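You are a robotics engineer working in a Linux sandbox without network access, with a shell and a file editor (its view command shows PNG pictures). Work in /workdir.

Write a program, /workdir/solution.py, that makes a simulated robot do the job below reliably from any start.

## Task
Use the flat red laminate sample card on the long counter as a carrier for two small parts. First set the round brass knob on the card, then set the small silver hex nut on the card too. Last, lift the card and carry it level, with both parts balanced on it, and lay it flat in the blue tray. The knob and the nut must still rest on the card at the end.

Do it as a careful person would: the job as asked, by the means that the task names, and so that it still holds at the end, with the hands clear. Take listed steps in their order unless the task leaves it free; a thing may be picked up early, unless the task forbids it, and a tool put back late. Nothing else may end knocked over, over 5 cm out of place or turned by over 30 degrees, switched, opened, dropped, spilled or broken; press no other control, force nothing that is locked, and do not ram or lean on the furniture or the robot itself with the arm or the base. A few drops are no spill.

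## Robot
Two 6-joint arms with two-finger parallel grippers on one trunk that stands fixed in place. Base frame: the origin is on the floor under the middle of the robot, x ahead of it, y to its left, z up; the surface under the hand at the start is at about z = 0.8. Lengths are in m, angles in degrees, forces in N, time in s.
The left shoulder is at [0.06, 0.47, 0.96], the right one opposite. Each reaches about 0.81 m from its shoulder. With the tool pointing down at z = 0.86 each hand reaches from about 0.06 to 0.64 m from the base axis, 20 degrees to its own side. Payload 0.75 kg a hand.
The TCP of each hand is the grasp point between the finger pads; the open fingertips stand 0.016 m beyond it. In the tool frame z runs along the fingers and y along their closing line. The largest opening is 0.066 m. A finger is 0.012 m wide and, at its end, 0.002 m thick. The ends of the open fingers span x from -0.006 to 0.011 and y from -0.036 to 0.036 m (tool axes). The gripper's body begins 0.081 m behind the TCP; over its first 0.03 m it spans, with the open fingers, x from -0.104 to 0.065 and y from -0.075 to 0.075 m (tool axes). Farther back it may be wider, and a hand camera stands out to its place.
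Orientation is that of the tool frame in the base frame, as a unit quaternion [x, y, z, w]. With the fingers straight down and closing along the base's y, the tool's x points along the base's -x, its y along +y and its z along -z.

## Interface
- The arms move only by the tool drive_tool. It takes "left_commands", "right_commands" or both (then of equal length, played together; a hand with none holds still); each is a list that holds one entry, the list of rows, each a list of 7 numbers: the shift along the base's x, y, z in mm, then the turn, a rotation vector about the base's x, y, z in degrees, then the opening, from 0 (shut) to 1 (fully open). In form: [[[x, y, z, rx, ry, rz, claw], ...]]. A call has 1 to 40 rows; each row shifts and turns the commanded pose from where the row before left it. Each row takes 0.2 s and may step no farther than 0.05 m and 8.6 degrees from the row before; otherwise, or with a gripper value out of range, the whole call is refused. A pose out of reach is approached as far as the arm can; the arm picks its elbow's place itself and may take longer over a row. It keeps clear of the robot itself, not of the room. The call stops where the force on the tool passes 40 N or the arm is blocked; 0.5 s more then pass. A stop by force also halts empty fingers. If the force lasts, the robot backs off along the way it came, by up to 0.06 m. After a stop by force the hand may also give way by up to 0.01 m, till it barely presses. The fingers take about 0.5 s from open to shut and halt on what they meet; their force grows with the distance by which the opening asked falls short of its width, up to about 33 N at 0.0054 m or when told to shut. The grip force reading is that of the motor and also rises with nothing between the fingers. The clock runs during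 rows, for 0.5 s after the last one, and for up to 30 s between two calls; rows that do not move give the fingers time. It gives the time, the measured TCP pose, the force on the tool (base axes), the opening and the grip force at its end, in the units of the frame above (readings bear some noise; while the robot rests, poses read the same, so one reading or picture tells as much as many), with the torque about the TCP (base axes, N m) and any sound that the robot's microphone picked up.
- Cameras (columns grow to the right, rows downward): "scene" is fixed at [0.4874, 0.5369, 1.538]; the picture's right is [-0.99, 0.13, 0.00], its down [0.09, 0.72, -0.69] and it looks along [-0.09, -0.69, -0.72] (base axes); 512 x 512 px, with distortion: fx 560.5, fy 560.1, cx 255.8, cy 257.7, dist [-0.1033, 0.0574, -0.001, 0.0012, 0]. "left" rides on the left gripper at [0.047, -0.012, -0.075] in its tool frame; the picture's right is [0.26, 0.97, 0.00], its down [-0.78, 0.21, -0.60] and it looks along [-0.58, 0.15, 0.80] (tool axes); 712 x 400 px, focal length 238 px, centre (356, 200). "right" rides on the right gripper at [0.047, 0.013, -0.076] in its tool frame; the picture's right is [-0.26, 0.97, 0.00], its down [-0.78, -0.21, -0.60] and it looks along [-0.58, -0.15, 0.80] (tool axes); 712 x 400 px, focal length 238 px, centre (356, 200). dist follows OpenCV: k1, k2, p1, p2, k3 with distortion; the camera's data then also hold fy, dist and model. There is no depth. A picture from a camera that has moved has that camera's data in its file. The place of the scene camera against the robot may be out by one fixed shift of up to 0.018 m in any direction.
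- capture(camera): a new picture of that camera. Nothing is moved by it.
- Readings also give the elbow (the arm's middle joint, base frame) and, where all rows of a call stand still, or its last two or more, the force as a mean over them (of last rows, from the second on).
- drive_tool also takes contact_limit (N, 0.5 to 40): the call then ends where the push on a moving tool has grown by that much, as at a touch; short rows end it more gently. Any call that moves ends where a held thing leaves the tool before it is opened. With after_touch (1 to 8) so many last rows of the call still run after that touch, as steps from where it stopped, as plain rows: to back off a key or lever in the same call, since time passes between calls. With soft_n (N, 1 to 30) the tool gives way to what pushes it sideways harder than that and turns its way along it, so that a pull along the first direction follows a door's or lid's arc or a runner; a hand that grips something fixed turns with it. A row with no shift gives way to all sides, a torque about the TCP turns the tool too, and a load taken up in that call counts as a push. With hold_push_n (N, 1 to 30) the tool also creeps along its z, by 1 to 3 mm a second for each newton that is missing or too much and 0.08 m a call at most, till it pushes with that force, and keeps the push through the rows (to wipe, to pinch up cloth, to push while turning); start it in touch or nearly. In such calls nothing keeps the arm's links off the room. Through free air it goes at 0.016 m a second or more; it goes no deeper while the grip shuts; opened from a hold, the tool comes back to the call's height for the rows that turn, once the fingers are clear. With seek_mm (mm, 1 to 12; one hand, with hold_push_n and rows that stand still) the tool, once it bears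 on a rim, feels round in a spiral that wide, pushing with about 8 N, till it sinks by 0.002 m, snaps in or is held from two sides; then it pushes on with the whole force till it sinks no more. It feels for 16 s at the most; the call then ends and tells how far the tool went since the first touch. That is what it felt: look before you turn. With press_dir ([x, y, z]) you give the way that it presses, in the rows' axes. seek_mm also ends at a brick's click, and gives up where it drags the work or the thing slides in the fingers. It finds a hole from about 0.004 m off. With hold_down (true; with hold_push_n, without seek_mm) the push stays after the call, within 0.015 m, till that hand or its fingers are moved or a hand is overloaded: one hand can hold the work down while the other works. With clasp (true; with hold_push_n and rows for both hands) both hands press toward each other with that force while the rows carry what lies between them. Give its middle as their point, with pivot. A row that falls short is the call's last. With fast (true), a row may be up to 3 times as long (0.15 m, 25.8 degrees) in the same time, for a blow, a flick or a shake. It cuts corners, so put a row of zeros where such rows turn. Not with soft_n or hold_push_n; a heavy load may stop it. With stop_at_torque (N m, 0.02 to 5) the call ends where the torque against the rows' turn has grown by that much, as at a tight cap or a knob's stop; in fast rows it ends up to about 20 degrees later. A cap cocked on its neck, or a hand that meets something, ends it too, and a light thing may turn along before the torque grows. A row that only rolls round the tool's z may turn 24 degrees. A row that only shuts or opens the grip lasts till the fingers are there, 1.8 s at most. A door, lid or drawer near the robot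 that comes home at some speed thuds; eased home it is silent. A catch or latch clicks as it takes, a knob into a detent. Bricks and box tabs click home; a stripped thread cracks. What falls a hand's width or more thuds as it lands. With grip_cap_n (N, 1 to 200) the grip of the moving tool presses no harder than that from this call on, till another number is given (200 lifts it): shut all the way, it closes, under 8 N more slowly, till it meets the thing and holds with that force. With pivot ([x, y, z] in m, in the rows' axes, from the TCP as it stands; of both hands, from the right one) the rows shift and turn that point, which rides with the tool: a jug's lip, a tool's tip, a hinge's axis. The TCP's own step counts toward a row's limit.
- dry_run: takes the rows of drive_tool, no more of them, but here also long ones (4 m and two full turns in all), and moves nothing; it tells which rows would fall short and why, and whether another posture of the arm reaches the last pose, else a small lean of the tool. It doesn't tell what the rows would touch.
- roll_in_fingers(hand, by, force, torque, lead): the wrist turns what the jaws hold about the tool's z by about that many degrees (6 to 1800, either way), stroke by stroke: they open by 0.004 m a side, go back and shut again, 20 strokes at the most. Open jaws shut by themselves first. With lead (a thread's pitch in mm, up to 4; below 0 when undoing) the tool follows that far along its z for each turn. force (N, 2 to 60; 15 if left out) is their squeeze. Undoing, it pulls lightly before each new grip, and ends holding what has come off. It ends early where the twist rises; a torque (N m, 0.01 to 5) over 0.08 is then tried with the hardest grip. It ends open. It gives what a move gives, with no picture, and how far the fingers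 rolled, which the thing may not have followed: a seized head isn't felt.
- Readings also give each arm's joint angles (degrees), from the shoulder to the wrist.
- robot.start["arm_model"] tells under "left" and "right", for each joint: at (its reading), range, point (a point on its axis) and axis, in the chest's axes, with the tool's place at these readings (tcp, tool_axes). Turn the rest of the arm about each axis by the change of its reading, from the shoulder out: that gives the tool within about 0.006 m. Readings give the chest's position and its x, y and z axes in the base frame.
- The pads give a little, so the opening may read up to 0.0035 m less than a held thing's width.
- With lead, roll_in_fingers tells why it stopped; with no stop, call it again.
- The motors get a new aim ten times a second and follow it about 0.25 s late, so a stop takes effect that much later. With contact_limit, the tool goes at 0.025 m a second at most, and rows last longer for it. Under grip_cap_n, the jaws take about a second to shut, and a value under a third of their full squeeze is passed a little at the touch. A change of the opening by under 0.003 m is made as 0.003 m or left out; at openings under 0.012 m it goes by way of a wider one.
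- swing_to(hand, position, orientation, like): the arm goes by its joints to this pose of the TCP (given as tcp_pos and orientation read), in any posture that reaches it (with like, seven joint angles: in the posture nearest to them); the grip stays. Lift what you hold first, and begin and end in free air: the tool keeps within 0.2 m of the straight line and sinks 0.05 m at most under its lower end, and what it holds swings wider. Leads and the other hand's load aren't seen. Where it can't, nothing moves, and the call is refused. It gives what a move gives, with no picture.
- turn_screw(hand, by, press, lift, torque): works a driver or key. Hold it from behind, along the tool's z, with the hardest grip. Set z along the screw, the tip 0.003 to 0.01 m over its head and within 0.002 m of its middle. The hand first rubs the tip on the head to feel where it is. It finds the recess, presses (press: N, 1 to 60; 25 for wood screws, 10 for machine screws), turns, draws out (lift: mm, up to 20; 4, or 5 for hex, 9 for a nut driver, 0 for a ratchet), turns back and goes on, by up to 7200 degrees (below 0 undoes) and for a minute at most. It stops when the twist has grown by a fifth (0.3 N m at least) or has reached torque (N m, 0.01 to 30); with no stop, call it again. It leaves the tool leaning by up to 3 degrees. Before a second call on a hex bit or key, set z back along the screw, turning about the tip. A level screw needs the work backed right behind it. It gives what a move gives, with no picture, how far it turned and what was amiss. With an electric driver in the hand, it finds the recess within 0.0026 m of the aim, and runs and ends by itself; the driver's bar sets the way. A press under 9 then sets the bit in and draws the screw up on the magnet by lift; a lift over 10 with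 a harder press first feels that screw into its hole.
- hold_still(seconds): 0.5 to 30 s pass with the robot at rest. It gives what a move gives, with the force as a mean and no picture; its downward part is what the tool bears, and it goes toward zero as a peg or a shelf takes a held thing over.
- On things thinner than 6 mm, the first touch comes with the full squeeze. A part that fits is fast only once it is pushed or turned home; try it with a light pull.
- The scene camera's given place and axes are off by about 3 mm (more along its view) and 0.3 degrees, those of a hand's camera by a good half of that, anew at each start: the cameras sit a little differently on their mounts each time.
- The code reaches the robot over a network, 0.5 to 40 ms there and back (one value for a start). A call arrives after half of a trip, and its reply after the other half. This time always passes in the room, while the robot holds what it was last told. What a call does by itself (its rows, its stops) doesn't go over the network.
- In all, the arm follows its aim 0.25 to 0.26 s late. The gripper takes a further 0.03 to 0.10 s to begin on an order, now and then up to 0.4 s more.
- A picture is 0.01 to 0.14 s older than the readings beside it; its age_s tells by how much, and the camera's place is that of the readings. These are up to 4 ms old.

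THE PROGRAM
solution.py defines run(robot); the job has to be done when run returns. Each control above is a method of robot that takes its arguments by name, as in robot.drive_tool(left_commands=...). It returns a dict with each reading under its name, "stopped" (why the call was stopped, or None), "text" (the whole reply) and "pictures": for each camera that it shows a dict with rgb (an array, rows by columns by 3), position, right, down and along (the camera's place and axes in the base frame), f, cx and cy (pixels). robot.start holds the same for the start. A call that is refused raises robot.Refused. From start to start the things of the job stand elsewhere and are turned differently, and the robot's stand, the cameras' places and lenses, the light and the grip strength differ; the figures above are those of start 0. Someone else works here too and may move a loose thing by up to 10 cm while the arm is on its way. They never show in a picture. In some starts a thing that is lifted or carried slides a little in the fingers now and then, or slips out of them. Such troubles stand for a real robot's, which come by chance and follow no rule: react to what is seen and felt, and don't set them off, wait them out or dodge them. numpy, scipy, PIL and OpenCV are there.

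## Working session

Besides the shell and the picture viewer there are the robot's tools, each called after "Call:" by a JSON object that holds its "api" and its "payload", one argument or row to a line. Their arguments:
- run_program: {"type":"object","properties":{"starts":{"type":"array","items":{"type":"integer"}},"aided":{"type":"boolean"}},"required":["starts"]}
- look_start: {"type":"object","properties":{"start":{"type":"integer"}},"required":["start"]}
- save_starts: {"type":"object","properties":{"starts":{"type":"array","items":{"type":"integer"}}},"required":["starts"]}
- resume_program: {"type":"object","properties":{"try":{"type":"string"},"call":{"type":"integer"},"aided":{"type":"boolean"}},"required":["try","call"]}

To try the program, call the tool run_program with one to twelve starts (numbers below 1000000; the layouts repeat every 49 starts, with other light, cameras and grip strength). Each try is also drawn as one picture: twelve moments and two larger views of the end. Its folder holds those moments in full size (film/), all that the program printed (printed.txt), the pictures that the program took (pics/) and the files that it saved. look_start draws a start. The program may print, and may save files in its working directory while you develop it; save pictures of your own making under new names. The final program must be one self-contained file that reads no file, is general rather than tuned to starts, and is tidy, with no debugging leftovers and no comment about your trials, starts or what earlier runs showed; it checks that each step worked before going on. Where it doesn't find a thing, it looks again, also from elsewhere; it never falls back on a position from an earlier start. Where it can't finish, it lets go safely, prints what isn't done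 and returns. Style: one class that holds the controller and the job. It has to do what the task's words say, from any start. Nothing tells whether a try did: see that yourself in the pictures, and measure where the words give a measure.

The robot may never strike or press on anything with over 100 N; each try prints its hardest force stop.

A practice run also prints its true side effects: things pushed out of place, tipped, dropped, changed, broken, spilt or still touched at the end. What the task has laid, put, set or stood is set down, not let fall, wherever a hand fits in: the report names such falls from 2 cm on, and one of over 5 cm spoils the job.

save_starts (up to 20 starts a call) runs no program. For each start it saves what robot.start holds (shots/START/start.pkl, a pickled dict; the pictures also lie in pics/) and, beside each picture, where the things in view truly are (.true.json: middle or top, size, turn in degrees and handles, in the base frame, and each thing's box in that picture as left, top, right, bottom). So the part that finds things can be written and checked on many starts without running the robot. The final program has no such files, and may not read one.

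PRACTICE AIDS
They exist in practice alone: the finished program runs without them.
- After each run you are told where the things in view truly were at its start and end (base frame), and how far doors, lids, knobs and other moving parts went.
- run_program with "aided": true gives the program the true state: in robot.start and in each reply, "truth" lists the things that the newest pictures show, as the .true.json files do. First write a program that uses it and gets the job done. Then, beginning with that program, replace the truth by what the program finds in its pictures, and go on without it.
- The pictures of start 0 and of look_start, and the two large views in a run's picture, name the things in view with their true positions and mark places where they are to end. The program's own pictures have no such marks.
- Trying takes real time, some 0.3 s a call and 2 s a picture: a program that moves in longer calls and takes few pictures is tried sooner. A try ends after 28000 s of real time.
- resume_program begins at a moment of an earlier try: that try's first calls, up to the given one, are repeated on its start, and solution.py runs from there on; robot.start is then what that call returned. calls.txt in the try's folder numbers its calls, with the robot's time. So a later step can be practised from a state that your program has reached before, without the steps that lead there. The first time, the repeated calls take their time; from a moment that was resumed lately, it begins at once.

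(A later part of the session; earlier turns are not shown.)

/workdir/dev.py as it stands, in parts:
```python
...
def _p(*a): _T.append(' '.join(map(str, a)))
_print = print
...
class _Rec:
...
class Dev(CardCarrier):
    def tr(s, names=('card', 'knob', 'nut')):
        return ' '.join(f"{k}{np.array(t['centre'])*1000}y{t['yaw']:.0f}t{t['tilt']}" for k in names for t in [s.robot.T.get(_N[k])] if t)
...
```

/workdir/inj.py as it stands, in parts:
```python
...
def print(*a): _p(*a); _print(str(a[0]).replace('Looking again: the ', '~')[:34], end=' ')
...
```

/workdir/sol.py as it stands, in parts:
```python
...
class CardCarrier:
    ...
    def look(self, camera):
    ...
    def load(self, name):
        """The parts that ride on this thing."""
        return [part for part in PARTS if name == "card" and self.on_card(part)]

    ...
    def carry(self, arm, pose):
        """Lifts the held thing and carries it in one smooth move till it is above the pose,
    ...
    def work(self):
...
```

```bash
cd /workdir && awk '/TRANSFER card name/,0' runs/017_start7/trace.txt | grep -v " tc \|search" | head -40 | cut -c1-200; echo; awk '/TRANSFER card name/,0' runs/017_start13/trace.txt | grep -v " tc \|search" | head -32 | cut -c1-200
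```

```text
TRANSFER card namespace(name='card', xy=array([ 0.4, -0.1]), yaw=np.float64(0.5235987755982988), base=0.8) card[ 460. -220.  803.]y-156t0 knob[ 418. -186.  814.]y32t114 nut[ 450. -168.  803.]y69t180
  114 t165 r go [ 488.  -205.4  950. ][23.6  0. ] e[-2.   1.6 -0.7][ 0.1 -0.2] F[-18.1  -9.9  -4.6] w58.0 
  115 t166 r go [ 488.  -205.4  900. ][23.6  0. ] e[ 1.3 -0.1  0.4][0. 0.] F[3.  2.5 5.7] w58.0 
  117 see r card ok=True [ 461.8 -219.6] y22 b0.800 s1.38 err[1.8 0.4] z[-0.1 -0.1 -0.2  1.1 -0.8 -0.1]
  117 see r nut ok=True [ 453.8 -166.3] y-21 b0.800 s1.19 err[3.8 1.7] z[-0.1 -0.1 -0.2  1.1 -0.9 -0.3]
TAKE card right cost 25.5
  118 t170 r go [ 469.9 -216.3  835. ][21.9  0. ] e[ 0.2 -1.1  0.5][0.1 0.5] F[3.2 1.3 5.9] w66.0 
  119 see r card ok=True [ 462.1 -219. ] y22 b0.800 s1.52 err[2.1 1. ] z[-0.1 -0.1 -0.2  1.4 -0.7 -0.4]
  120 t171 r go [ 462.1 -219.   816. ][22.4  0. ] e[ 0.9 -0.9 -0. ][ 0.  -0.1] F[-4.2 -2.9  3. ] w66.0 
  121 t172 r go [ 462.1 -219.   809. ][22.4  0. ] e[1.4 0.1 1.1][0.  0.2] F[3.1 2.1 5.9] w66.0 
  TOUCH 4.4 card[ 460. -220.  803.]y-156t0 knob[ 415. -188.  813.]y33t113 nut[ 450. -168.  803.]y69t180
  127 see r card ok=True [ 462.9 -218.9] y22 b0.800 s1.57 err[2.9 1.1] z[-0.2 -0.1 -0.2  1.4 -0.7 -0.3]
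  128 t178 r go [ 462.1 -219.   824.4][22.4  0. ] e[ 0.1  0.5 -2.2][ 0.2 -0.4] F[-1.8 -1.2 -9.3] w66.0 
  129 t179 r go [ 462.9 -218.9  816. ][22.3  0. ] e[0.7 0.5 0.7][-0.1  0.2] F[-6.6 -2.5  2.6] w66.0 
  130 t180 r go [ 462.9 -218.9  809. ][22.3  0. ] e[1.2 0.5 1.2][-0.1  0.1] F[3.7 2.1 5.2] w66.0 
  TOUCH 4.3 card[ 460. -220.  803.]y-156t0 knob[ 415. -188.  813.]y33t113 nut[ 450. -168.  803.]y69t180
  136 see r card ok=True [ 463.6 -218.6] y22 b0.800 s1.50 err[3.6 1.4] z[-0.1 -0.1 -0.2  1.3 -0.9 -0.3]
  137 t187 r go [ 462.9 -218.9  824.3][22.3  0. ] e[-1.3 -0.1 -0.9][-0.3 -0.4] F[-1.4 -0.5 -9.6] w66.0 
  138 t188 r go [ 463.6 -218.6  816. ][22.4  0. ] e[-0.5 -0.4 -0.1][0.1 0.3] F[2.9 2.5 5.7] w66.0 
  139 t189 r go [ 463.6 -218.6  809. ][22.4  0. ] e[-0.2 -0.6  0.1][-0.  0.] F[3.6 3.  4.5] w66.0 
  TOUCH 4.2 card[ 460. -220.  803.]y-156t0 knob[ 415. -188.  813.]y33t113 nut[ 450. -168.  803.]y69t180
  145 see r card ok=True [ 464.4 -218.7] y22 b0.800 s1.49 err[4.4 1.3] z[-0.2 -0.1 -0.2  1.2 -1.1 -0.2]
  146 t195 r go [ 463.6 -218.6  824.2][22.4  0. ] e[-0.3  0.5 -0.6][0.2 0. ] F[-1.9 -0.6 -9.3] w66.0 
  147 t196 r go [ 464.4 -218.7  816. ][22.3  0. ] e[-0.7 -0.2  0.3][ 0.1 -0.4] F[-5.4 -2.1  4. ] w66.0 
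  148 t197 r go [ 464.4 -218.7  809. ][22.3  0. ] e[1.2 0.9 1.4][-0.   0.1] F[3.1 2.1 6.3] w66.0 
  TOUCH 4.3 card[ 460. -220.  803.]y-157t0 knob[ 415. -188.  813.]y33t113 nut[ 450. -168.  803.]y69t180
  154 see r card ok=True [ 464.7 -218.3] y22 b0.800 s1.48 err[4.7 1.7] z[-0.1 -0.1 -0.2  1.1 -1.1 -0.2]
  GRIP w57.3 f30.2 card[ 460. -219.  804.]y-158t0 knob[ 415. -187.  813.]y33t113 nut[ 450. -168.  803.]y69t180
  156 see s tray ok=True [ 527.2 -365.5] y112 b0.800 s1.22 err[ 7.2 -1.5] 
  157 t216 r go [ 464.4 -218.7  854. ][22.3  0. ] e[-2.5 -0.  -6.1][ 0.1 -0.8] F[  0.3  -0.1 -12.6] w57.3 card[ 455. -220.  847.]y-157t2
  158 t219 r go [380. -90. 810.][30.  0.] e[ 2.3 -0.   4.2][-0.1  0.7] F[-12.4 -15.7   2.3] w47.7 card[ 380. -105.  803.]y-144t0
Looking again: the card slipped out of the fingers.
  160 t223 r go [380. -90. 840.][30.  0.] e[0.9 0.1 1.6][0.2 0.2] F[-0.5 -1.  -9.1] w59.8 
  161 t225 r go [396.7 -80.4 950. ][30.  0.] e[ 0.3 -0.1  2. ][-0.1  0.4] F[-16.5 -18.5  -6.8] w59.8 
  162 t228 r go [ 120. -220. 1020.][70.  0.] e[-0.3  0.1  1.7][-0.4  0.4] F[ 4.3 12.2  2.8] w59.8 
  163 see s tray ok=True [ 471.5 -235. ] y125 b0.800 s1.62 err[  8.5 -26. ] 
  163 see s card ok=True [382.4 -96.9] y34 b0.800 s1.46 err[2.4 8.1] 
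  164 t234 l go [419.2  50.9 975.2][-49.4  14.4] e[1.  1.5 0.2][-0.1 -0.1] F[-15.4  18.5  -7. ] w26.4 
  166 t237 l go [553.  138.2 972.2][-33.9  24.7] e[-0.8 -0.3  1.8][ 0.1 -0. ] F[-19.9  13.7  -4.5] w26.4 
  168 t240 l go [454.9 195.8 970. ][-34.8   0. ] e[-0.6  0.7 -0.2][-0.3 -0. ] F[ 17.4 -11.3   1.3] w26.4 

TRANSFER card namespace(name='card', xy=array([ 0.4, -0.1]), yaw=np.float64(1.0471975511965976), base=0.8) card[ 509. -216.  803.]y62t0 knob[ 406. -199.  814.]y45t114 nut[ 473. -189.  803.]y5t180
  202 t282 r go [ 504.5 -184.3  950. ][61.6  0. ] e[ 0.3 -1.6 -1.8][ 0.2 -0.2] F[-24.  -15.6  -8.3] w57.8 
  203 t283 r go [ 504.5 -184.3  900. ][61.6  0. ] e[ 1.7  0.2 -0.4][0.  0.4] F[5.9 2.7 7.2] w57.8 
  205 see r card ok=True [ 494.  -213.7] y62 b0.800 s1.41 err[-15.    2.3] z[-0.1  0.4 -0.4  1.7  3.1 -1.7]
  205 see r knob ok=True [ 432.  -184.7] y-4 b0.800 s0.93 err[26.  14.3] z[-0.1  0.4 -0.4  1.6  3.  -1.7]
  205 see r nut ok=True [ 461. -187.] y-21 b0.800 s0.84 err[-12.   2.] z[-0.1  0.4 -0.4  1.6  3.  -1.9]
TAKE card right cost 15.5
  206 t287 r go [ 511.2 -181.2  835. ][62.1  0. ] e[0.6 0.2 0.4][-0.4 -0.3] F[6.6 3.4 8.2] w65.8 
  207 see r card ok=True [ 498.1 -211.7] y62 b0.800 s1.14 err[-10.9   4.3] z[-0.2  0.4 -0.5  2.   2.4 -2. ]
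  208 t288 r go [ 511.2 -186.9  816. ][62.3  0. ] e[ 2.9  7.6 18.6][-0.2  1.9] F[ 8.9 10.5 23.4] w65.0 
  GRIP w65.0 f0.1 card[ 509. -216.  803.]y62t0 knob[ 406. -199.  814.]y45t114 nut[ 473. -189.  803.]y5t180
Looking again: something holds the right hand up.
  209 t290 r go [ 522.1 -166.1  950. ][62.3  0. ] e[-1.1  0.3 -2.8][0.2 0.1] F[-27.9 -19.2  -8.6] w66.0 
  210 t294 r go [ 120. -220. 1020.][70.  0.] e[-0.4 -0.1  1.9][ 0. -0.] F[ 3.6 13.2  4.4] w66.0 
  211 see s tray ok=True [ 578.7 -287.5] y62 b0.800 s1.79 err[-13.3   8.5] 
  211 see s card ok=True [ 492.7 -206.4] y62 b0.800 s1.72 err[-16.3   9.6] 
TRANSFER knob None card[ 509. -216.  803.]y62t0 knob[ 406. -199.  814.]y45t114 nut[ 473. -189.  803.]y5t180
  212 t304 r go [ 514.4 -218.9  950. ][-30.   0.] e[ 0.8 -0.8 -2.5][-0.  -0.5] F[-24.2 -13.   -6.9] w66.0 
  213 t306 r go [ 514.4 -218.9  900. ][-30.   0.] e[ 0.5  0.3 -1. ][-0.3 -0.3] F[5.7 3.3 6.9] w66.0 
  214 see r card ok=True [ 499.6 -209.3] y62 b0.800 s1.63 err[-9.4  6.7] z[-0.1  0.6 -0.4  1.3  2.3 -1.8]
TAKE knob right cost 0.7
  215 t307 r go [ 522.  -223.3  950. ][-30.   0.] e[-0.8  1.1 -1.9][ 0.3 -0.3] F[-24.7 -12.   -7.4] w66.0 
  216 t309 r go [ 459.5 -174.5  950. ][0. 0.] e[-0.  -1.4  0.8][-0.3  0.1] F[21.9 14.4  4.7] w66.0 
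  217 t310 r go [ 459.5 -174.5  914.5][0. 0.] e[-0.3  0.2  1.4][ 0.4 -0.1] F[4.3 4.  7.2] w66.0 
  219 see r knob ok=True [ 439.6 -187.5] y4 b0.800 s1.25 err[33.6 11.5] z[-0.1  0.8 -0.   1.2  2.1 -1.7]
  220 t313 r go [ 448.3 -186.8  849.5][4.3 0. ] e[ 0.7 -1.1 -1.7][-0.1 -0. ] F[5.  4.8 5.5] w49.9 
  221 see r knob ok=True [ 438.7 -189.8] y6 b0.800 s1.20 err[32.7  9.2] z[-0.1  1.3  0.2  1.1  2.  -1.6]
  222 t315 r go [ 438.7 -189.8  816. ][5.6 0. ] e[0.  0.4 0.2][-0.  -0.2] F[4.5 2.3 5.1] w49.9 
  223 t316 r go [ 438.7 -189.8  809. ][5.6 0. ] e[ 0.4 -0.1  0.2][-0.  -0.1] F[2.4 1.5 6.1] w49.9 
  TOUCH -14.1 card[ 509. -216.  803.]y62t0 knob[ 406. -199.  814.]y45t114 nut[ 473. -189.  803.]y5t180
  235 t327 r go [ 438.7 -189.8  808.4][5.6 0. ] e[ 0.8  1.5 -0.5][-0. -0.] F[-1.4 -0.2 -8.6] w49.9 
  236 t329 r go [ 438.7 -189.8  800.4][5.6 0. ] e[ 0.7  0.3 -0.1][-0.1  0.3] F[4.6 3.5 5.9] w49.9 
```

View /workdir/runs/017_start7/film.png

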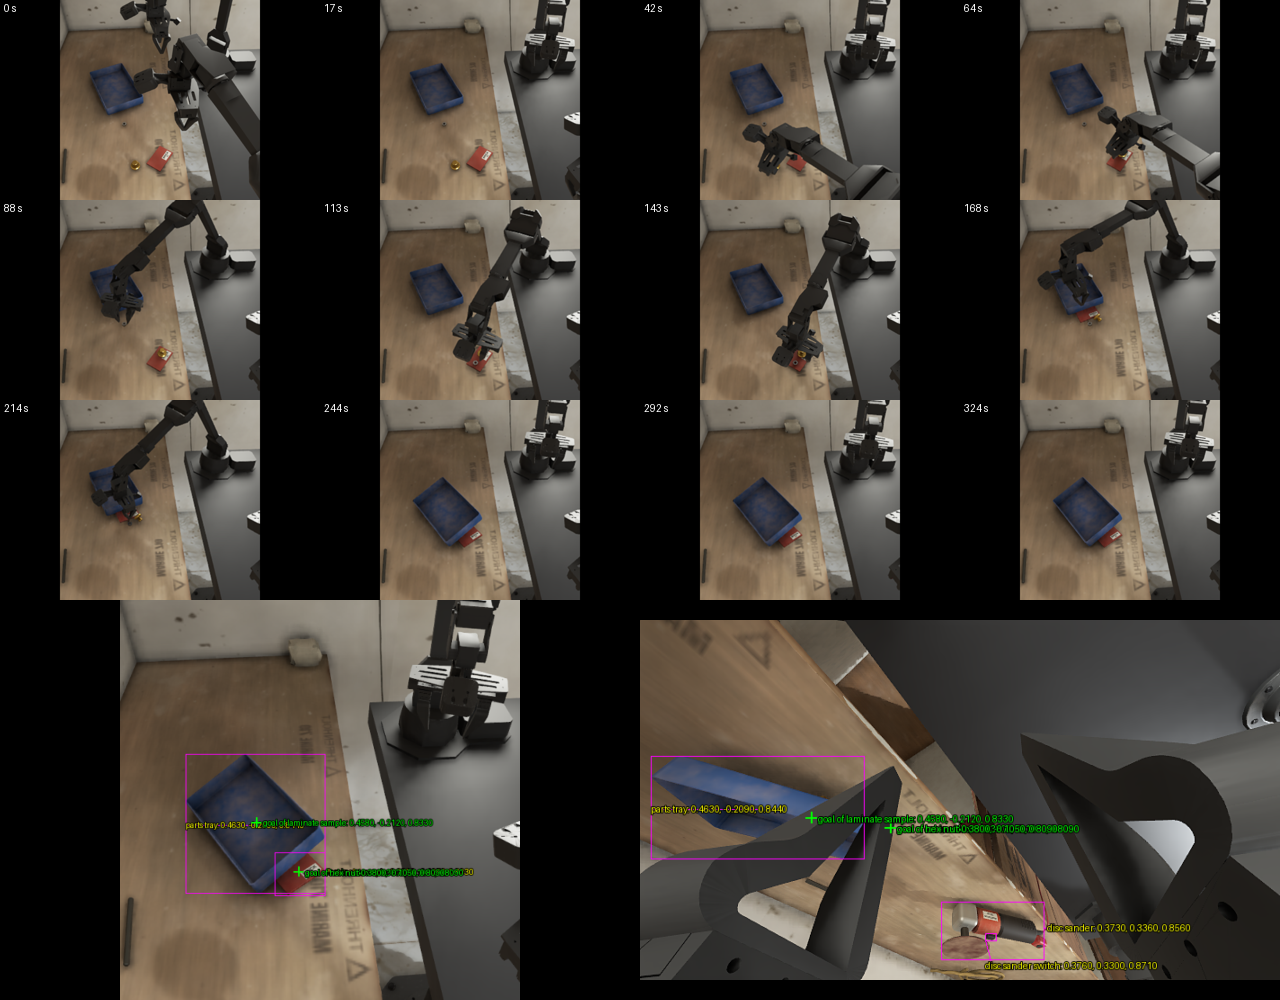

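```bash
cd /workdir && cat > rel2.py <<'E'
import pickle,sys,glob,numpy as np
from scipy.spatial.transform import Rotation as R
N={'card':'laminate sample','knob':'cabinet knob','nut':'hex nut'}
for d in sorted(sum([glob.glob(a) for a in sys.argv[1:]],[])):
    s,l=pickle.load(open(d+'/log.pkl','rb')); out=[]; cur=None; last=None; grip=None
    for k,n,a,r in l:
        if k=='drive':
            last=r; h='left' if 'left_commands' in a else 'right'
            rows=np.array(a[h+'_commands'][0])
            if np.abs(rows[:,:6]).sum()==0 and rows[-1,6]<rows[0,6] and r[h+'_finger_force']>8: grip=r
        if k=='move':
            if r['held'] and r['free']:
                def rel(x):
                    t={q['name']:q for q in x.get('truth') or []}.get(N[r['held']])
                    if not t: return None
                    M=R.from_quat(x[a+'_orientation']).as_matrix(); hd=np.arctan2(-M[0,1],M[1,1])
                    return np.array([(t['centre'][2]-x[a+'_tcp_pos'][2])*1000,t['yaw']-np.degrees(hd),t['tilt']])
                if cur is None: cur=[r['held'],rel(grip),[]]; out.append(cur)
                if last['stopped'] and 'left the' in last['stopped']: cur[2].append('X')
                elif rel(last) is not None and cur[1] is not None: cur[2].append(rel(last)-cur[1])
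            elif not r['held']: cur=None
    def f(c):
        v=[x for x in c[2] if not isinstance(x,str)]
        if len(v)<len(c[2]): return c[0][0]+':X'
        if not v: return ''
        return f"{c[0][0]}:z{v[-1][0]:.0f} y{(v[-1][1]+180)%360-180:.0f} t{v[0][2]:.0f}>{v[-1][2]:.0f}"
    print(d[6:].replace('_start',':'),' | '.join(map(f,out[:6])))
E
python3 rel2.py 'runs/01[3467]*'
```

```text
13:0 k:z0 y1 t0>2 | n:z-1 y-3 t0>1 | c:z-3 y-0 t0>1
13:1 k:z7 y-3 t0>3 | n:z2 y1 t-1>1 | c:z2 y-1 t1>5
13:15 c:z-2 y1 t0>2 | k:z1 y0 t0>2 | n:z-1 y0 t0>0 | c:z0 y0 t0>1
13:18 c:z0 y1 t0>1 | k:z-1 y1 t1>1 | n:z3 y0 t0>1 | c:z-1 y0 t1>0
13:19 k:z5 y-0 t0>2 | n:z-0 y16 t0>1 | c:X
13:2 k:z5 y-1 t0>0 | n:z-0 y0 t0>1 | c:z7 y-1 t0>1
13:24 k:X | k:z0 y-0 t1>0 | n:z1 y0 t1>1 | c:z0 y-0 t0>0
13:25 c:z-1 y1 t1>1 | k:z1 y-1 t1>1 | n:z1 y-0 t1>1 | c:z-0 y-0 t0>1
13:29 k:z-1 y1 t1>0 | n:z-5 y-1 t0>1 | c:z-10 y-0 t0>1
13:33 c:z-5 y1 t0>1 | k:z1 y0 t0>1 | n:z-5 y-0 t0>1 | c:z-1 y-1 t0>0
13:44 k:z1 y-0 t1>1 | n:z-2 y0 t-1>-1 | c:z1 y-1 t1>1
13:9 c:z-2 y4 t0>1 | k:z0 y-0 t1>1 | n:z-1 y2 t0>0 | c:z2 y0 t0>0
14:19 k:z5 y-0 t1>1 | n:z2 y-31 t-1>0 | c:z-1 y-0 t0>0
14:54 k:z1 y-2 t1>2 | n:z0 y9 t0>1 | c:z-0 y1 t0>3
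14:59 k:z-0 y-1 t0>1 | n:z5 y1 t0>1 | c:X | c:z-0 y0 t1>1
14:68 k:z5 y-0 t0>1 | n:z6 y-1 t0>2 | c:z-4 y-0 t0>1
14:81 k:z0 y1 t0>1 | n:z1 y-1 t0>1 | c:z-4 y-0 t0>1
14:86 c:z-2 y-1 t0>1 | k:z-1 y-0 t0>2 | n:z-5 y0 t1>1 | c:z-1 y-1 t0>0
14:87 k:z1 y0 t0>1 | n:z0 y1 t1>1 | c:X
14:89 k:z3 y-0 t0>1 | n:z0 y27 t0>5 | c:z2 y-1 t0>1
14:90 c:z2 y1 t0>0 | k:z-2 y-1 t0>3 | n:z-3 y-1 t0>2 | c:z1 y0 t0>0
14:92 k:z0 y1 t0>0 | n:z1 y-3 t0>2 | c:z8 y-1 t1>0
14:94 k:z2 y-0 t1>1 | n:z3 y2 t0>1 | c:z1 y1 t1>0
14:97 c:z-2 y1 t0>1 | k:z-1 y1 t1>1 | n:z1 y0 t-1>-1 | c:z-2 y1 t0>1
16:17 k:z-2 y-1 t0>0 | n:z0 y0 t0>1 | c:z0 y1 t0>0
16:19 k:z6 y-2 t0>1 | n:z-0 y-28 t0>3 | c:z-3 y-0 t1>2
16:37 c:X | c:z1 y0 t0>1 | k:z-0 y0 t0>1 | n:z2 y0 t1>1 | c:X | c:X
16:38 k:z-1 y-0 t0>5 | n:z-0 y1 t1>1 | c:X | c:z-2 y1 t1>1
16:40 c:z-2 y-1 t0>1 | k:z2 y-1 t0>0 | n:z0 y0 t1>2 | c:z0 y-1 t1>2
16:41 c:z1 y1 t0>0 | k:z-1 y0 t0>1 | n:z-2 y1 t0>1 | c:z0 y0 t1>1
16:43 k:z-1 y1 t0>1 | n:z-10 y0 t0>1 | c:z10 y-2 t1>0
16:48 c:X | c:z-3 y1 t1>3 | k:z1 y0 t6>8 | n:z1 y-0 t1>3 | k:z1 y-3 t0>3 | c:z-3 y2 t0>1
16:59 k:z1 y-4 t0>3 | n:z4 y2 t0>1 | c:z-2 y-0 t1>0
16:87 k:z-0 y-3 t2>2 | n:z0 y0 t0>1 | c:z-3 y1 t0>1
16:90 c:z-0 y1 t1>0 | k:z-1 y-1 t0>1 | n:z-1 y0 t0>1 | c:z1 y1 t0>0
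16:94 k:z2 y0 t1>2 | n:z-3 y1 t0>1 | c:z1 y0 t1>1
17:11 k:z0 y-1 t1>5 | n:z3 y5 t1>1 | c:z-52 y4 t1>0 | c:z-25 y-7 t0>32
17:13 k:z3 y0 t0>1 | n:z1 y-1 t0>0 | c:z-54 y5 t1>0 | n:z0 y-1 t1>1 | c:z-52 y26 t1>0
17:14 k:z-0 y-1 t0>0 | n:z-8 y-2 t0>1 | c:z-55 y24 t1>0
17:16 k:z0 y0 t1>1 | n:z-1 y0 t1>1 | c:z-54 y5 t0>0 | k:z1 y-1 t1>2 | c:z-30 y-20 t1>57
17:20 k:z0 y-2 t1>1 | n:z1 y0 t1>1 | c:z-53 y3 t1>0 | c:z-50 y13 t1>180
17:22 k:z0 y0 t1>1 | n:z0 y-1 t0>1 | c:z-49 y-27 t0>0 | k:z-0 y0 t0>0 | n:z0 y-2 t2>0
17:26 k:z-0 y1 t0>2 | n:z0 y0 t0>1 | c:z-56 y-5 t1>0
17:3 k:z-0 y-1 t0>0 | n:z-2 y0 t0>0 | c:z-53 y2 t1>0 | c:z-50 y7 t1>0
17:4 k:z-0 y1 t0>1 | n:z4 y-1 t0>0 | c:z-32 y3 t1>51
17:5 k:z-1 y-0 t1>3 | n:z-0 y34 t0>6 | c:X | c:X | c:z-51 y-28 t1>0 | k:z1 y-0 t1>0
17:7 k:z-0 y-0 t0>1 | n:z-1 y0 t1>0 | c:z-53 y-15 t1>0 | c:z-11 y6 t2>0
17:8 k:z1 y-2 t1>2 | n:z-3 y0 t1>1 | c:z-56 y15 t1>0
```

```bash
cd /workdir && cp sol.py sol_v5.py && cat > soft.py <<'E'


class _Cap(_Rec):
    cap = {}
    def drive_tool(s, **k):
        h = 'left' if 'left_commands' in k else 'right'
        if h in s.cap: k['grip_cap_n'] = s.cap.pop(h)
        return super().drive_tool(**k)
class Soft(Dev):
    def set_fingers(s, arm, *o):
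        if len(o) > 1:
            card = o[-1] == 0.046
            s.robot.cap[arm.hand] = 13 if card else 200
            o = o + (o[-1],) * 3 * card
        super().set_fingers(arm, *o)
    def release(s, arm):
        s.robot.cap[arm.hand] = 200
        super().release(arm)
def print(*a): _p(*a); _print(str(a[0]).replace('Looking again: the ', '~')[:34], end=' ')
def run(robot):
    r = _Cap(robot)
    try: Soft(r).work()
    except Exception: _print(traceback.format_exc())
    pickle.dump((r.start, r.log), open('log.pkl', 'wb'))
    open('trace.txt', 'w').write('\n'.join(_T) + '\n')
E
cat sol.py dev.py soft.py > solution.py && python3 -c "import solution"; python3 cards.py 'runs/017_start5'; grep -B3 "STOP" runs/017_start5/trace.txt | cut -c1-170; python3 - <<'E'
import cv2,glob,numpy as np
fs=['runs/016_start37/pics/182_right.png']
import re
ims=[]
for d,pat in (('016_start37',None),('016_start19',None),('016_start94',None)):
    print(d,[l[:60] for l in open(f'runs/{d}/trace.txt') if 'GRIP' in l and float(l.split()[1][1:])<20])
E
```

```text
017_start5 r L t10 off12 f32 ct0 SLIP(2.1, 8) | r L t10 off12 f33 ct0 SLIP(4.4, 52) | r L t0 off19 f33 ct1 | r L t10 off8 f33 ct1
  GRIP w53.9 f32.2 card[435. -29. 803.]y-83t0 knob[436. -44. 819.]y-63t0 nut[430.  -2. 810.]y-27t0
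  110 search s tray [ 478.5 -318.7] s1.33 err[3.5 3.3]
  110 see s tray ok=True [ 477.4 -319. ] y28 b0.800 s1.33 err[2.4 3. ] 
   STOP 111 stopped in row 3 (right hand): the held thing left the tool; the commanded pose is now the
--
  137 search s tray [ 481.8 -321.7] s1.33 err[6.8 0.3]
  137 see s tray ok=True [ 480.9 -322.1] y28 b0.800 s1.33 err[ 5.9 -0.1] 
  138 t189 r go [442.5 -40.6 810. ][94.5 10. ] e[ 1.6  1.3 -0.1][-0.1  0.1] F[-0.8 -0.9 -8.9] w53.9 card[435. -30. 810.]y-84t0
   STOP 139 stopped in row 10 (right hand): the held thing left the tool; the commanded pose is now th
016_start37 ['  GRIP w15.0 f29.8 card[381.   3. 803.]y59t0 knob[374. 103. ', '  GRIP w16.8 f32.8 card[382.   1. 803.]y59t0 knob[392.  15. ']
016_start19 ['  GRIP w15.0 f32.9 card[ 306. -147.  803.]y154t0 knob[376. 1', '  GRIP w16.8 f33.1 card[ 306. -147.  803.]y154t0 knob[ 288. ']
016_start94 ['  GRIP w14.9 f29.8 card[316. -74. 803.]y76t0 knob[490. 161. ', '  GRIP w14.6 f29.9 card[316. -74. 803.]y76t0 knob[317. -58. ']
```

Call:
{"api": "run_program", "payload": {
  "starts": [37,38,48,5,19,59,87,10],
  "aided": true
}}

```text
start 37: the program ran to its end; ended at 235 s after 177 calls; force stops 0; side effects: none; picture: runs/018_start37/film.png
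truly, at the start (base frame, m): cabinet knob middle [0.375, 0.104, 0.813], turned 82.0 degrees; laminate sample middle [0.545, -0.019, 0.803], turned 97.0 degrees; hex nut middle [0.586, 0.077, 0.803], turned -64.0 degrees; parts tray middle [0.417, -0.229, 0.82], turned 164.0 degrees; disc sander switch middle [0.426, 0.43, 0.871], slid to -0.0 (shut 0.0, open 0.012); disc sander middle [0.423, 0.436, 0.856], turned -58.0 degrees; masonry bit middle [0.72, 0.099, 0.805], turned -82.0 degrees
truly, at the end (base frame, m): cabinet knob middle [0.426, -0.223, 0.823], turned 71.0 degrees; laminate sample middle [0.417, -0.238, 0.807], turned 59.0 degrees; hex nut middle [0.404, -0.262, 0.813], turned -150.0 degrees; parts tray middle [0.416, -0.228, 0.82], turned 164.0 degrees; disc sander switch middle [0.426, 0.43, 0.871], slid to -0.0 (shut 0.0, open 0.012); disc sander middle [0.423, 0.436, 0.856], turned -58.0 degrees
truly, parts that move: disc sander switch slides from 0 (shut) to 12 (open) mm: -0 at the start, -0 to -0 on the way, -0 at the end
T card (stage); T knob ; T nut ; T card ; Done: the card lies in the tray wi

start 38: the program ran to its end; ended at 256 s after 179 calls; force stops 0; side effects: none; picture: runs/018_start38/film.png
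truly, at the start (base frame, m): cabinet knob middle [0.579, 0.121, 0.813], turned 131.0 degrees; laminate sample middle [0.508, 0.023, 0.803], turned 75.0 degrees; hex nut middle [0.609, -0.07, 0.803], turned 10.0 degrees; parts tray middle [0.537, -0.285, 0.82], turned 29.0 degrees; chalk line reel middle [0.373, 0.695, 0.813], turned -80.0 degrees; disc sander switch middle [0.426, 0.43, 0.871], slid to -0.0 (shut 0.0, open 0.012); disc sander middle [0.423, 0.436, 0.856], turned -58.0 degrees
truly, at the end (base frame, m): cabinet knob middle [0.546, -0.277, 0.823], turned 151.0 degrees; laminate sample middle [0.547, -0.297, 0.807], turned 104.0 degrees; hex nut middle [0.552, -0.322, 0.813], turned 28.0 degrees; parts tray middle [0.537, -0.285, 0.82], turned 29.0 degrees; disc sander switch middle [0.426, 0.43, 0.871], slid to -0.0 (shut 0.0, open 0.012); disc sander middle [0.423, 0.436, 0.856], turned -58.0 degrees
truly, parts that move: disc sander switch slides from 0 (shut) to 12 (open) mm: -0 at the start, -0 to -0 on the way, -0 at the end
T knob ; ~knob slipped out of the fingers. T knob ; T nut ; T card ; Done: the card lies in the tray wi

start 48: the program ran to its end; ended at 236 s after 171 calls; force stops 0; side effects: none; picture: runs/018_start48/film.png
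truly, at the start (base frame, m): cabinet knob middle [0.434, 0.177, 0.813], turned 161.0 degrees; laminate sample middle [0.55, -0.091, 0.803], turned -21.0 degrees; hex nut middle [0.454, -0.043, 0.803], turned -83.0 degrees; parts tray middle [0.492, -0.355, 0.82], turned 156.0 degrees; disc sander switch middle [0.376, 0.38, 0.871], slid to -0.0 (shut 0.0, open 0.012); disc sander middle [0.373, 0.386, 0.856], turned -58.0 degrees; masonry bit middle [0.67, 0.049, 0.805], turned -82.0 degrees
truly, at the end (base frame, m): cabinet knob middle [0.505, -0.347, 0.823], turned 89.0 degrees; laminate sample middle [0.489, -0.356, 0.807], turned 31.0 degrees; hex nut middle [0.469, -0.368, 0.813], turned -80.0 degrees; parts tray middle [0.492, -0.353, 0.82], turned 156.0 degrees; disc sander switch middle [0.376, 0.38, 0.871], slid to -0.0 (shut 0.0, open 0.012); disc sander middle [0.373, 0.386, 0.856], turned -58.0 degrees
truly, parts that move: disc sander switch slides from 0 (shut) to 12 (open) mm: -0 at the start, -0 to -0 on the way, -0 at the end
T card (stage); T knob ; T nut ; T card ; Done: the card lies in the tray wi

start 5: the program ran to its end; ended at 168 s after 124 calls; force stops 0; side effects: none; picture: runs/018_start5/film.png
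truly, at the start (base frame, m): cabinet knob middle [0.413, 0.159, 0.813], turned -29.0 degrees; laminate sample middle [0.434, -0.029, 0.803], turned -83.0 degrees; hex nut middle [0.512, -0.007, 0.803], turned -62.0 degrees; parts tray middle [0.475, -0.322, 0.82], turned 28.0 degrees; disc sander middle [0.423, 0.436, 0.856], turned -58.0 degrees
truly, at the end (base frame, m): cabinet knob middle [0.468, -0.321, 0.823], turned -129.0 degrees; laminate sample middle [0.478, -0.308, 0.807], turned -133.0 degrees; hex nut middle [0.497, -0.289, 0.813], turned -108.0 degrees; parts tray middle [0.476, -0.322, 0.82], turned 28.0 degrees; disc sander switch middle [0.426, 0.43, 0.871], slid to -0.0 (shut 0.0, open 0.012); disc sander middle [0.423, 0.436, 0.856], turned -58.0 degrees
truly, parts that move: disc sander switch slides from 0 (shut) to 12 (open) mm: -0 at the start, -0 to -0 on the way, -0 at the end
T knob ; T nut ; T card ; Done: the card lies in the tray wi

start 19: the program ran to its end; ended at 214 s after 153 calls; force stops 0; side effects: none; picture: runs/018_start19/film.png
truly, at the start (base frame, m): cabinet knob middle [0.438, 0.123, 0.813], turned 36.0 degrees; laminate sample middle [0.306, -0.147, 0.803], turned 154.0 degrees; hex nut middle [0.505, -0.075, 0.803], turned -37.0 degrees; parts tray middle [0.397, -0.376, 0.82], turned -125.0 degrees; disc sander switch middle [0.376, 0.33, 0.871], slid to -0.0 (shut 0.0, open 0.012); disc sander middle [0.373, 0.336, 0.856], turned -58.0 degrees; masonry bit middle [0.67, -0.001, 0.805], turned -82.0 degrees
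truly, at the end (base frame, m): cabinet knob middle [0.388, -0.371, 0.823], turned -21.0 degrees; laminate sample middle [0.405, -0.373, 0.807], turned 178.0 degrees; hex nut middle [0.429, -0.373, 0.813], turned -84.0 degrees; parts tray middle [0.399, -0.371, 0.82], turned -125.0 degrees; disc sander switch middle [0.376, 0.33, 0.871], slid to -0.0 (shut 0.0, open 0.012); disc sander middle [0.373, 0.336, 0.856], turned -58.0 degrees
truly, parts that move: disc sander switch slides from 0 (shut) to 12 (open) mm: -0 at the start, -0 to -0 on the way, -0 at the end
T knob ; T nut ; T card ;    STOP ~card slipped out of the fingers. T card ; Done: the card lies in the tray wi

start 59: the program ran to its end; ended at 254 s after 162 calls; force stops 0; side effects: nut tipped; nut doesn't lie flat; picture: runs/018_start59/film.png
truly, at the start (base frame, m): cabinet knob middle [0.347, 0.023, 0.813], turned 54.0 degrees; laminate sample middle [0.334, -0.079, 0.803], turned 28.0 degrees; hex nut middle [0.546, 0.003, 0.803], turned -76.0 degrees; parts tray middle [0.514, -0.244, 0.82], turned 74.0 degrees; masonry bit middle [0.67, 0.099, 0.805], turned -82.0 degrees; disc sander middle [0.373, 0.436, 0.856], turned -58.0 degrees
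truly, at the end (base frame, m): cabinet knob middle [0.402, -0.121, 0.819], turned 65.0 degrees; laminate sample middle [0.383, -0.127, 0.803], turned 29.0 degrees; hex nut middle [0.368, -0.144, 0.814], turned -122.0 degrees; parts tray middle [0.514, -0.244, 0.82], turned 74.0 degrees; disc sander switch middle [0.376, 0.43, 0.871], slid to -0.0 (shut 0.0, open 0.012); disc sander middle [0.373, 0.436, 0.856], turned -58.0 degrees
truly, parts that move: disc sander switch slides from 0 (shut) to 12 (open) mm: -0 at the start, -0 to -0 on the way, -0 at the end
T knob ; T nut ; T card ;    STOP ~card slipped out of the fingers. ~nut is nowhere to be seen. ~nut is nowhere to be seen. ~nut is nowhere to be seen. Not done: the knob is not seen res Not done: the nut is not seen rest Not done: the loaded card is not s

start 87: the program ran to its end; ended at 202 s after 135 calls; force stops 0; side effects: none; picture: runs/018_start87/film.png
truly, at the start (base frame, m): cabinet knob middle [0.579, 0.121, 0.813], turned 131.0 degrees; laminate sample middle [0.508, 0.023, 0.803], turned 75.0 degrees; hex nut middle [0.609, -0.07, 0.803], turned 10.0 degrees; parts tray middle [0.537, -0.285, 0.82], turned 29.0 degrees; chalk line reel middle [0.373, 0.695, 0.813], turned -80.0 degrees; disc sander switch middle [0.426, 0.43, 0.871], slid to -0.0 (shut 0.0, open 0.012); disc sander middle [0.423, 0.436, 0.856], turned -58.0 degrees
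truly, at the end (base frame, m): cabinet knob middle [0.542, -0.277, 0.823], turned 159.0 degrees; laminate sample middle [0.543, -0.294, 0.807], turned 104.0 degrees; hex nut middle [0.549, -0.318, 0.813], turned 29.0 degrees; parts tray middle [0.537, -0.285, 0.82], turned 29.0 degrees; disc sander switch middle [0.426, 0.43, 0.871], slid to -0.0 (shut 0.0, open 0.012); disc sander middle [0.423, 0.436, 0.856], turned -58.0 degrees
truly, parts that move: disc sander switch slides from 0 (shut) to 12 (open) mm: -0 at the start, -0 to -0 on the way, -0 at the end
T knob ; T nut ; T card ; Done: the card lies in the tray wi

start 10: the program ran to its end; ended at 168 s after 124 calls; force stops 0; side effects: none; picture: runs/018_start10/film.png
truly, at the start (base frame, m): cabinet knob middle [0.347, 0.023, 0.813], turned 54.0 degrees; laminate sample middle [0.334, -0.079, 0.803], turned 28.0 degrees; hex nut middle [0.546, 0.003, 0.803], turned -76.0 degrees; parts tray middle [0.514, -0.244, 0.82], turned 74.0 degrees; masonry bit middle [0.67, 0.099, 0.805], turned -82.0 degrees; disc sander middle [0.373, 0.436, 0.856], turned -58.0 degrees
truly, at the end (base frame, m): cabinet knob middle [0.504, -0.244, 0.823], turned 58.0 degrees; laminate sample middle [0.517, -0.238, 0.807], turned 33.0 degrees; hex nut middle [0.539, -0.225, 0.813], turned -130.0 degrees; parts tray middle [0.512, -0.24, 0.82], turned 74.0 degrees; disc sander switch middle [0.376, 0.43, 0.871], slid to -0.0 (shut 0.0, open 0.012); disc sander middle [0.373, 0.436, 0.856], turned -58.0 degrees
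truly, parts that move: disc sander switch slides from 0 (shut) to 12 (open) mm: -0 at the start, -0 to -0 on the way, -0 at the end
T knob ; T nut ; T card ; Done: the card lies in the tray wi
```

```bash
cd /workdir; python3 cards.py 'runs/018*'; for s in 19 59 38; do grep -B7 "slipped" runs/018_start$s/trace.txt | grep -v search | cut -c1-180; echo; done
```

```text
018_start10 r L t0 off17 f11 ct1
018_start19 r L t0 off19 f12 ct1 SLIP(3.2, 54) | r L t0 off21 f12 ct1
018_start37 l e t40 off31 f11 ct2 | r L t5 off10 f12 ct1
018_start38 r L t35 off13 f13 ct3
018_start48 r e t30 off8 f11 ct1 | r L t10 off9 f11 ct1
018_start5 r L t10 off15 f11 ct2
018_start59 r L t0 off11 f12 ct1 SLIP(3.5, 53)
018_start87 r L t35 off11 f11 ct3
  103 see r card ok=True [ 295.2 -150.9] y155 b0.800 s1.34 err[-10.8  -1.9] z[ 0.1 -0.1 -0.2 -1.8  4.   0.2]
  GRIP w54.2 f11.9 card[ 306. -149.  803.]y153t0 knob[ 292. -139.  819.]y-47t0 nut[ 327. -159.  810.]y-108t0
  105 see s tray ok=True [ 386.5 -378.7] y55 b0.800 s1.35 err[-10.5  -2.7] 
  106 t148 r go [ 286.9 -147.5  810. ][-25.3   0. ] e[-1.6 -2.1 -2.7][ 0.  -0.1] F[ -0.3  -1.  -12.6] w54.2 card[ 304. -151.  811.]y153t1
   STOP 107 stopped in row 5 (right hand): the held thing left the tool; the commanded pose is now the
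  107 t150 r go [ 386.5 -378.7  854. ][0. 0.] e[-70.  163.1  -0.6][-17.9  -0.1] F[-0.4  0.7 -1.4] w46.6 card[ 316. -172.  803.]y156t0
Looking again: the card slipped out of the fingers.

  109 see r card ok=True [322.7 -73.3] y27 b0.800 s1.31 err[-11.3   6.7] z[-0.6 -0.3 -0.4  4.7  2.2  0.2]
  GRIP w54.3 f12.0 card[333. -77. 803.]y29t0 knob[349. -68. 819.]y51t0 nut[311. -89. 810.]y-59t0
  111 see s tray ok=True [ 501.7 -233. ] y74 b0.800 s1.94 err[-12.3  11. ] 
  112 t154 r go [327.4 -68.  810. ][26.5  0. ] e[-1.  -0.6 -2.7][ 0.1 -0.7] F[-0.7 -0.5 -9.7] w54.3 card[331. -78. 810.]y29t1
   STOP 113 stopped in row 7 (right hand): the held thing left the tool; the commanded pose is now the
  113 t156 r go [ 501.7 -233.   854. ][30.  0.] e[-97.   92.7   0.3][-2.  0.] F[ 0.8  0.5 -1.2] w45.6 card[ 383. -127.  803.]y29t0
Looking again: the card slipped out of the fingers.

  TOUCH -1.8 card[508.  23. 803.]y75t0 knob[579. 121. 813.]y131t0 nut[609. -70. 803.]y10t0
  56 t87 l go [582.4 121.9 820.7][-46.9  25. ] e[1.1 0.7 1.4][0.2 0.2] F[-1.2  1.7 -8.6] w49.9 
  57 t88 l go [582.4 121.9 812.7][-46.9  25. ] e[-0.6  0.1 -0.8][-0.3 -0.1] F[ 3.6 -2.8  5.2] w49.9 
  58 see l knob ok=True [583.7 121.7] y0 b0.800 s1.47 err[4.7 0.7] z[ 0.2  0.4  0.  -2.1 -0.7 -1. ]
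  GRIP w14.6 f30.3 card[508.  23. 803.]y75t0 knob[578. 120. 813.]y130t0 nut[609. -70. 803.]y10t0
  60 t93 l go [582.4 121.9 824.5][-46.9  25. ] e[-0.1  1.   0.5][-0.2  0.2] F[-1.4 -0.7 -9.3] w16.3 knob[579. 122. 829.]y131t0
Looking again: the knob slipped out of the fingers.
```

```bash
cd /workdir && cat > rows.py <<'E'
import pickle,sys,glob,numpy as np
np.set_printoptions(precision=0,suppress=True,linewidth=200)
for d in sorted(sum([glob.glob(a) for a in sys.argv[1:]],[])):
    s,l=pickle.load(open(d+'/log.pkl','rb')); prev=None
    for k,n,a,r in l:
        if k!='drive': continue
        h='left' if 'left_commands' in a else 'right'
        if r['stopped'] and 'left the tool' in r['stopped']:
            rows=np.array(a[h+'_commands'][0]); i=int(r['stopped'].split()[3])
            T={t['name']:t for t in r['truth']}; P={t['name']:t for t in prev['truth']}; c='laminate sample'
            if c in T and c in P:
                print(d[5:],n,f'row {i}/{len(rows)}','hand moved',(np.array(r[h+'_tcp_pos'])-prev[h+'_tcp_pos'])*1000,'card moved',(np.array(T[c]['centre'])-P[c]['centre'])*1000,'dyaw',round(T[c]['yaw']-P[c]['yaw']),'dt',round(r['clock']-prev['clock'],1))
                print('     rows xy|z|turn:',' '.join(f'{np.hypot(*x[:2]):.0f}|{x[2]:.0f}|{np.linalg.norm(x[3:6]):.1f}' for x in rows[:i]))
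        prev=r
E
python3 rows.py 'runs/01[2-46-8]*'
```

```text
012_start0 28 row 7/13 hand moved [-0. -0. -2.] card moved [0. 0. 0.] dyaw 0 dt 2.5
     rows xy|z|turn: 0|0|0.0 0|0|0.0 0|0|0.0 0|0|0.0 0|0|0.0 0|0|0.0 0|0|0.0
012_start19 127 row 1/9 hand moved [ 0. -0.  1.] card moved [0. 1. 0.] dyaw 0 dt 1.0
     rows xy|z|turn: 2|7|0.4
012_start19 185 row 5/7 hand moved [ 19. -40.   2.] card moved [ -9.   1. -29.] dyaw -1 dt 2.1
     rows xy|z|turn: 11|0|1.2 11|-0|1.1 11|-0|1.1 11|-0|1.1 11|-0|1.1
013_start19 106 row 5/16 hand moved [ 31. -67.  38.] card moved [ 16. -29. -17.] dyaw 1 dt 1.9
     rows xy|z|turn: 22|9|1.7 17|11|1.6 17|12|1.6 17|-0|1.7 18|-0|1.6
013_start24 44 row 1/4 hand moved [-0.  0.  1.] card moved [0. 0. 0.] dyaw 0 dt 0.9
     rows xy|z|turn: 5|-1|1.2
014_start59 104 row 7/15 hand moved [ 76. -74.  37.] card moved [ 51. -55. -18.] dyaw 2 dt 2.1
     rows xy|z|turn: 21|8|0.9 18|16|0.7 18|12|0.3 19|-4|1.0 18|0|0.3 18|-15|1.6 18|0|0.3
014_start87 293 row 9/20 hand moved [  11. -149.   41.] card moved [  11. -109.  -18.] dyaw 9 dt 2.9
     rows xy|z|turn: 21|-6|1.3 17|-1|1.5 17|-1|1.5 17|-2|1.8 17|1|1.6 17|11|1.6 17|11|1.6 17|11|1.6 17|-1|1.6
016_start37 31 row 5/8 hand moved [-0. -1. 38.] card moved [0. 1. 0.] dyaw 0 dt 2.0
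     rows xy|z|turn: 3|29|1.4 1|8|0.0 1|8|0.0 1|8|0.0 1|8|0.0
016_start37 176 row 6/15 hand moved [ 12. -86.  45.] card moved [  6. -45.  -8.] dyaw -2 dt 2.2
     rows xy|z|turn: 20|7|0.9 18|15|1.1 19|14|1.2 16|-1|1.1 17|-1|1.0 17|-1|1.1
016_start37 203 row 7/8 hand moved [-1. -1. 48.] card moved [-1. -2.  0.] dyaw 0 dt 2.4
     rows xy|z|turn: 1|18|1.3 4|12|0.8 1|8|0.0 1|8|0.0 1|8|0.0 1|8|0.0 1|8|0.0
016_start38 121 row 5/20 hand moved [  5. -70.   0.] card moved [  0. -12.  -7.] dyaw 1 dt 1.9
     rows xy|z|turn: 20|-7|1.4 17|-1|1.5 17|-2|1.7 17|-1|1.5 17|-1|1.5
016_start48 31 row 3/3 hand moved [ 1.  0. 16.] card moved [-2.  1.  0.] dyaw 1 dt 2.2
     rows xy|z|turn: 1|21|0.8 1|7|0.4 0|0|0.0
017_start5 111 row 3/3 hand moved [ 0. -1.  8.] card moved [-1. -1.  0.] dyaw 0 dt 2.1
     rows xy|z|turn: 2|16|1.0 3|9|0.8 0|0|0.0
017_start5 139 row 10/16 hand moved [  22. -137.   46.] card moved [  13. -108.   -7.] dyaw -18 dt 3.1
     rows xy|z|turn: 18|-5|3.0 15|-1|2.7 15|-1|2.7 15|-1|2.7 15|-1|2.7 16|11|2.6 15|15|2.6 15|15|2.5 15|-1|2.7 15|-1|2.7
018_start19 107 row 5/16 hand moved [ 33. -66.  46.] card moved [ 12. -21.  -8.] dyaw 3 dt 1.9
     rows xy|z|turn: 20|-3|1.7 18|11|1.8 17|16|1.7 17|16|1.8 17|-0|1.8
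018_start59 113 row 7/15 hand moved [ 78. -74.  47.] card moved [ 52. -49.  -7.] dyaw 0 dt 2.3
     rows xy|z|turn: 20|-3|0.8 18|12|0.6 18|20|0.7 18|16|0.3 18|-0|0.4 18|0|0.4 18|-19|2.4
```

```bash
cd /workdir && cat > watch.py <<'E'


class Watch(Dev):
    """Photographs what the hand holds after the grip and after the carry."""
    shots = []
    def snap(s, arm, tag):
        v = s.look(arm.hand); s.shots.append((tag, arm.held, arm.hand, s.robot.n, np.uint8(v.rgb), v.masks['card'], s.tr([arm.held])))
    def take(s, plan):
        plan = super().take(plan)
        if plan: s.snap(plan.arm, 'grip')
        return plan
    def touch_down(s, arm, pose):
        if arm.held: s.snap(arm, 'end')
        return super().touch_down(arm, pose)
def print(*a): _p(*a); _print(str(a[0]).replace('Looking again: the ', '~')[:34], end=' ')
def run(robot):
    r = _Rec(robot)
    try: Watch(r).work()
    except Exception: _print(traceback.format_exc())
    pickle.dump((r.start, r.log), open('log.pkl', 'wb')); pickle.dump(Watch.shots, open('shots.pkl', 'wb'))
    open('trace.txt', 'w').write('\n'.join(_T) + '\n')
E
cat sol.py dev.py watch.py > solution.py && python3 -c "import solution"
```

```text
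(no output)
```

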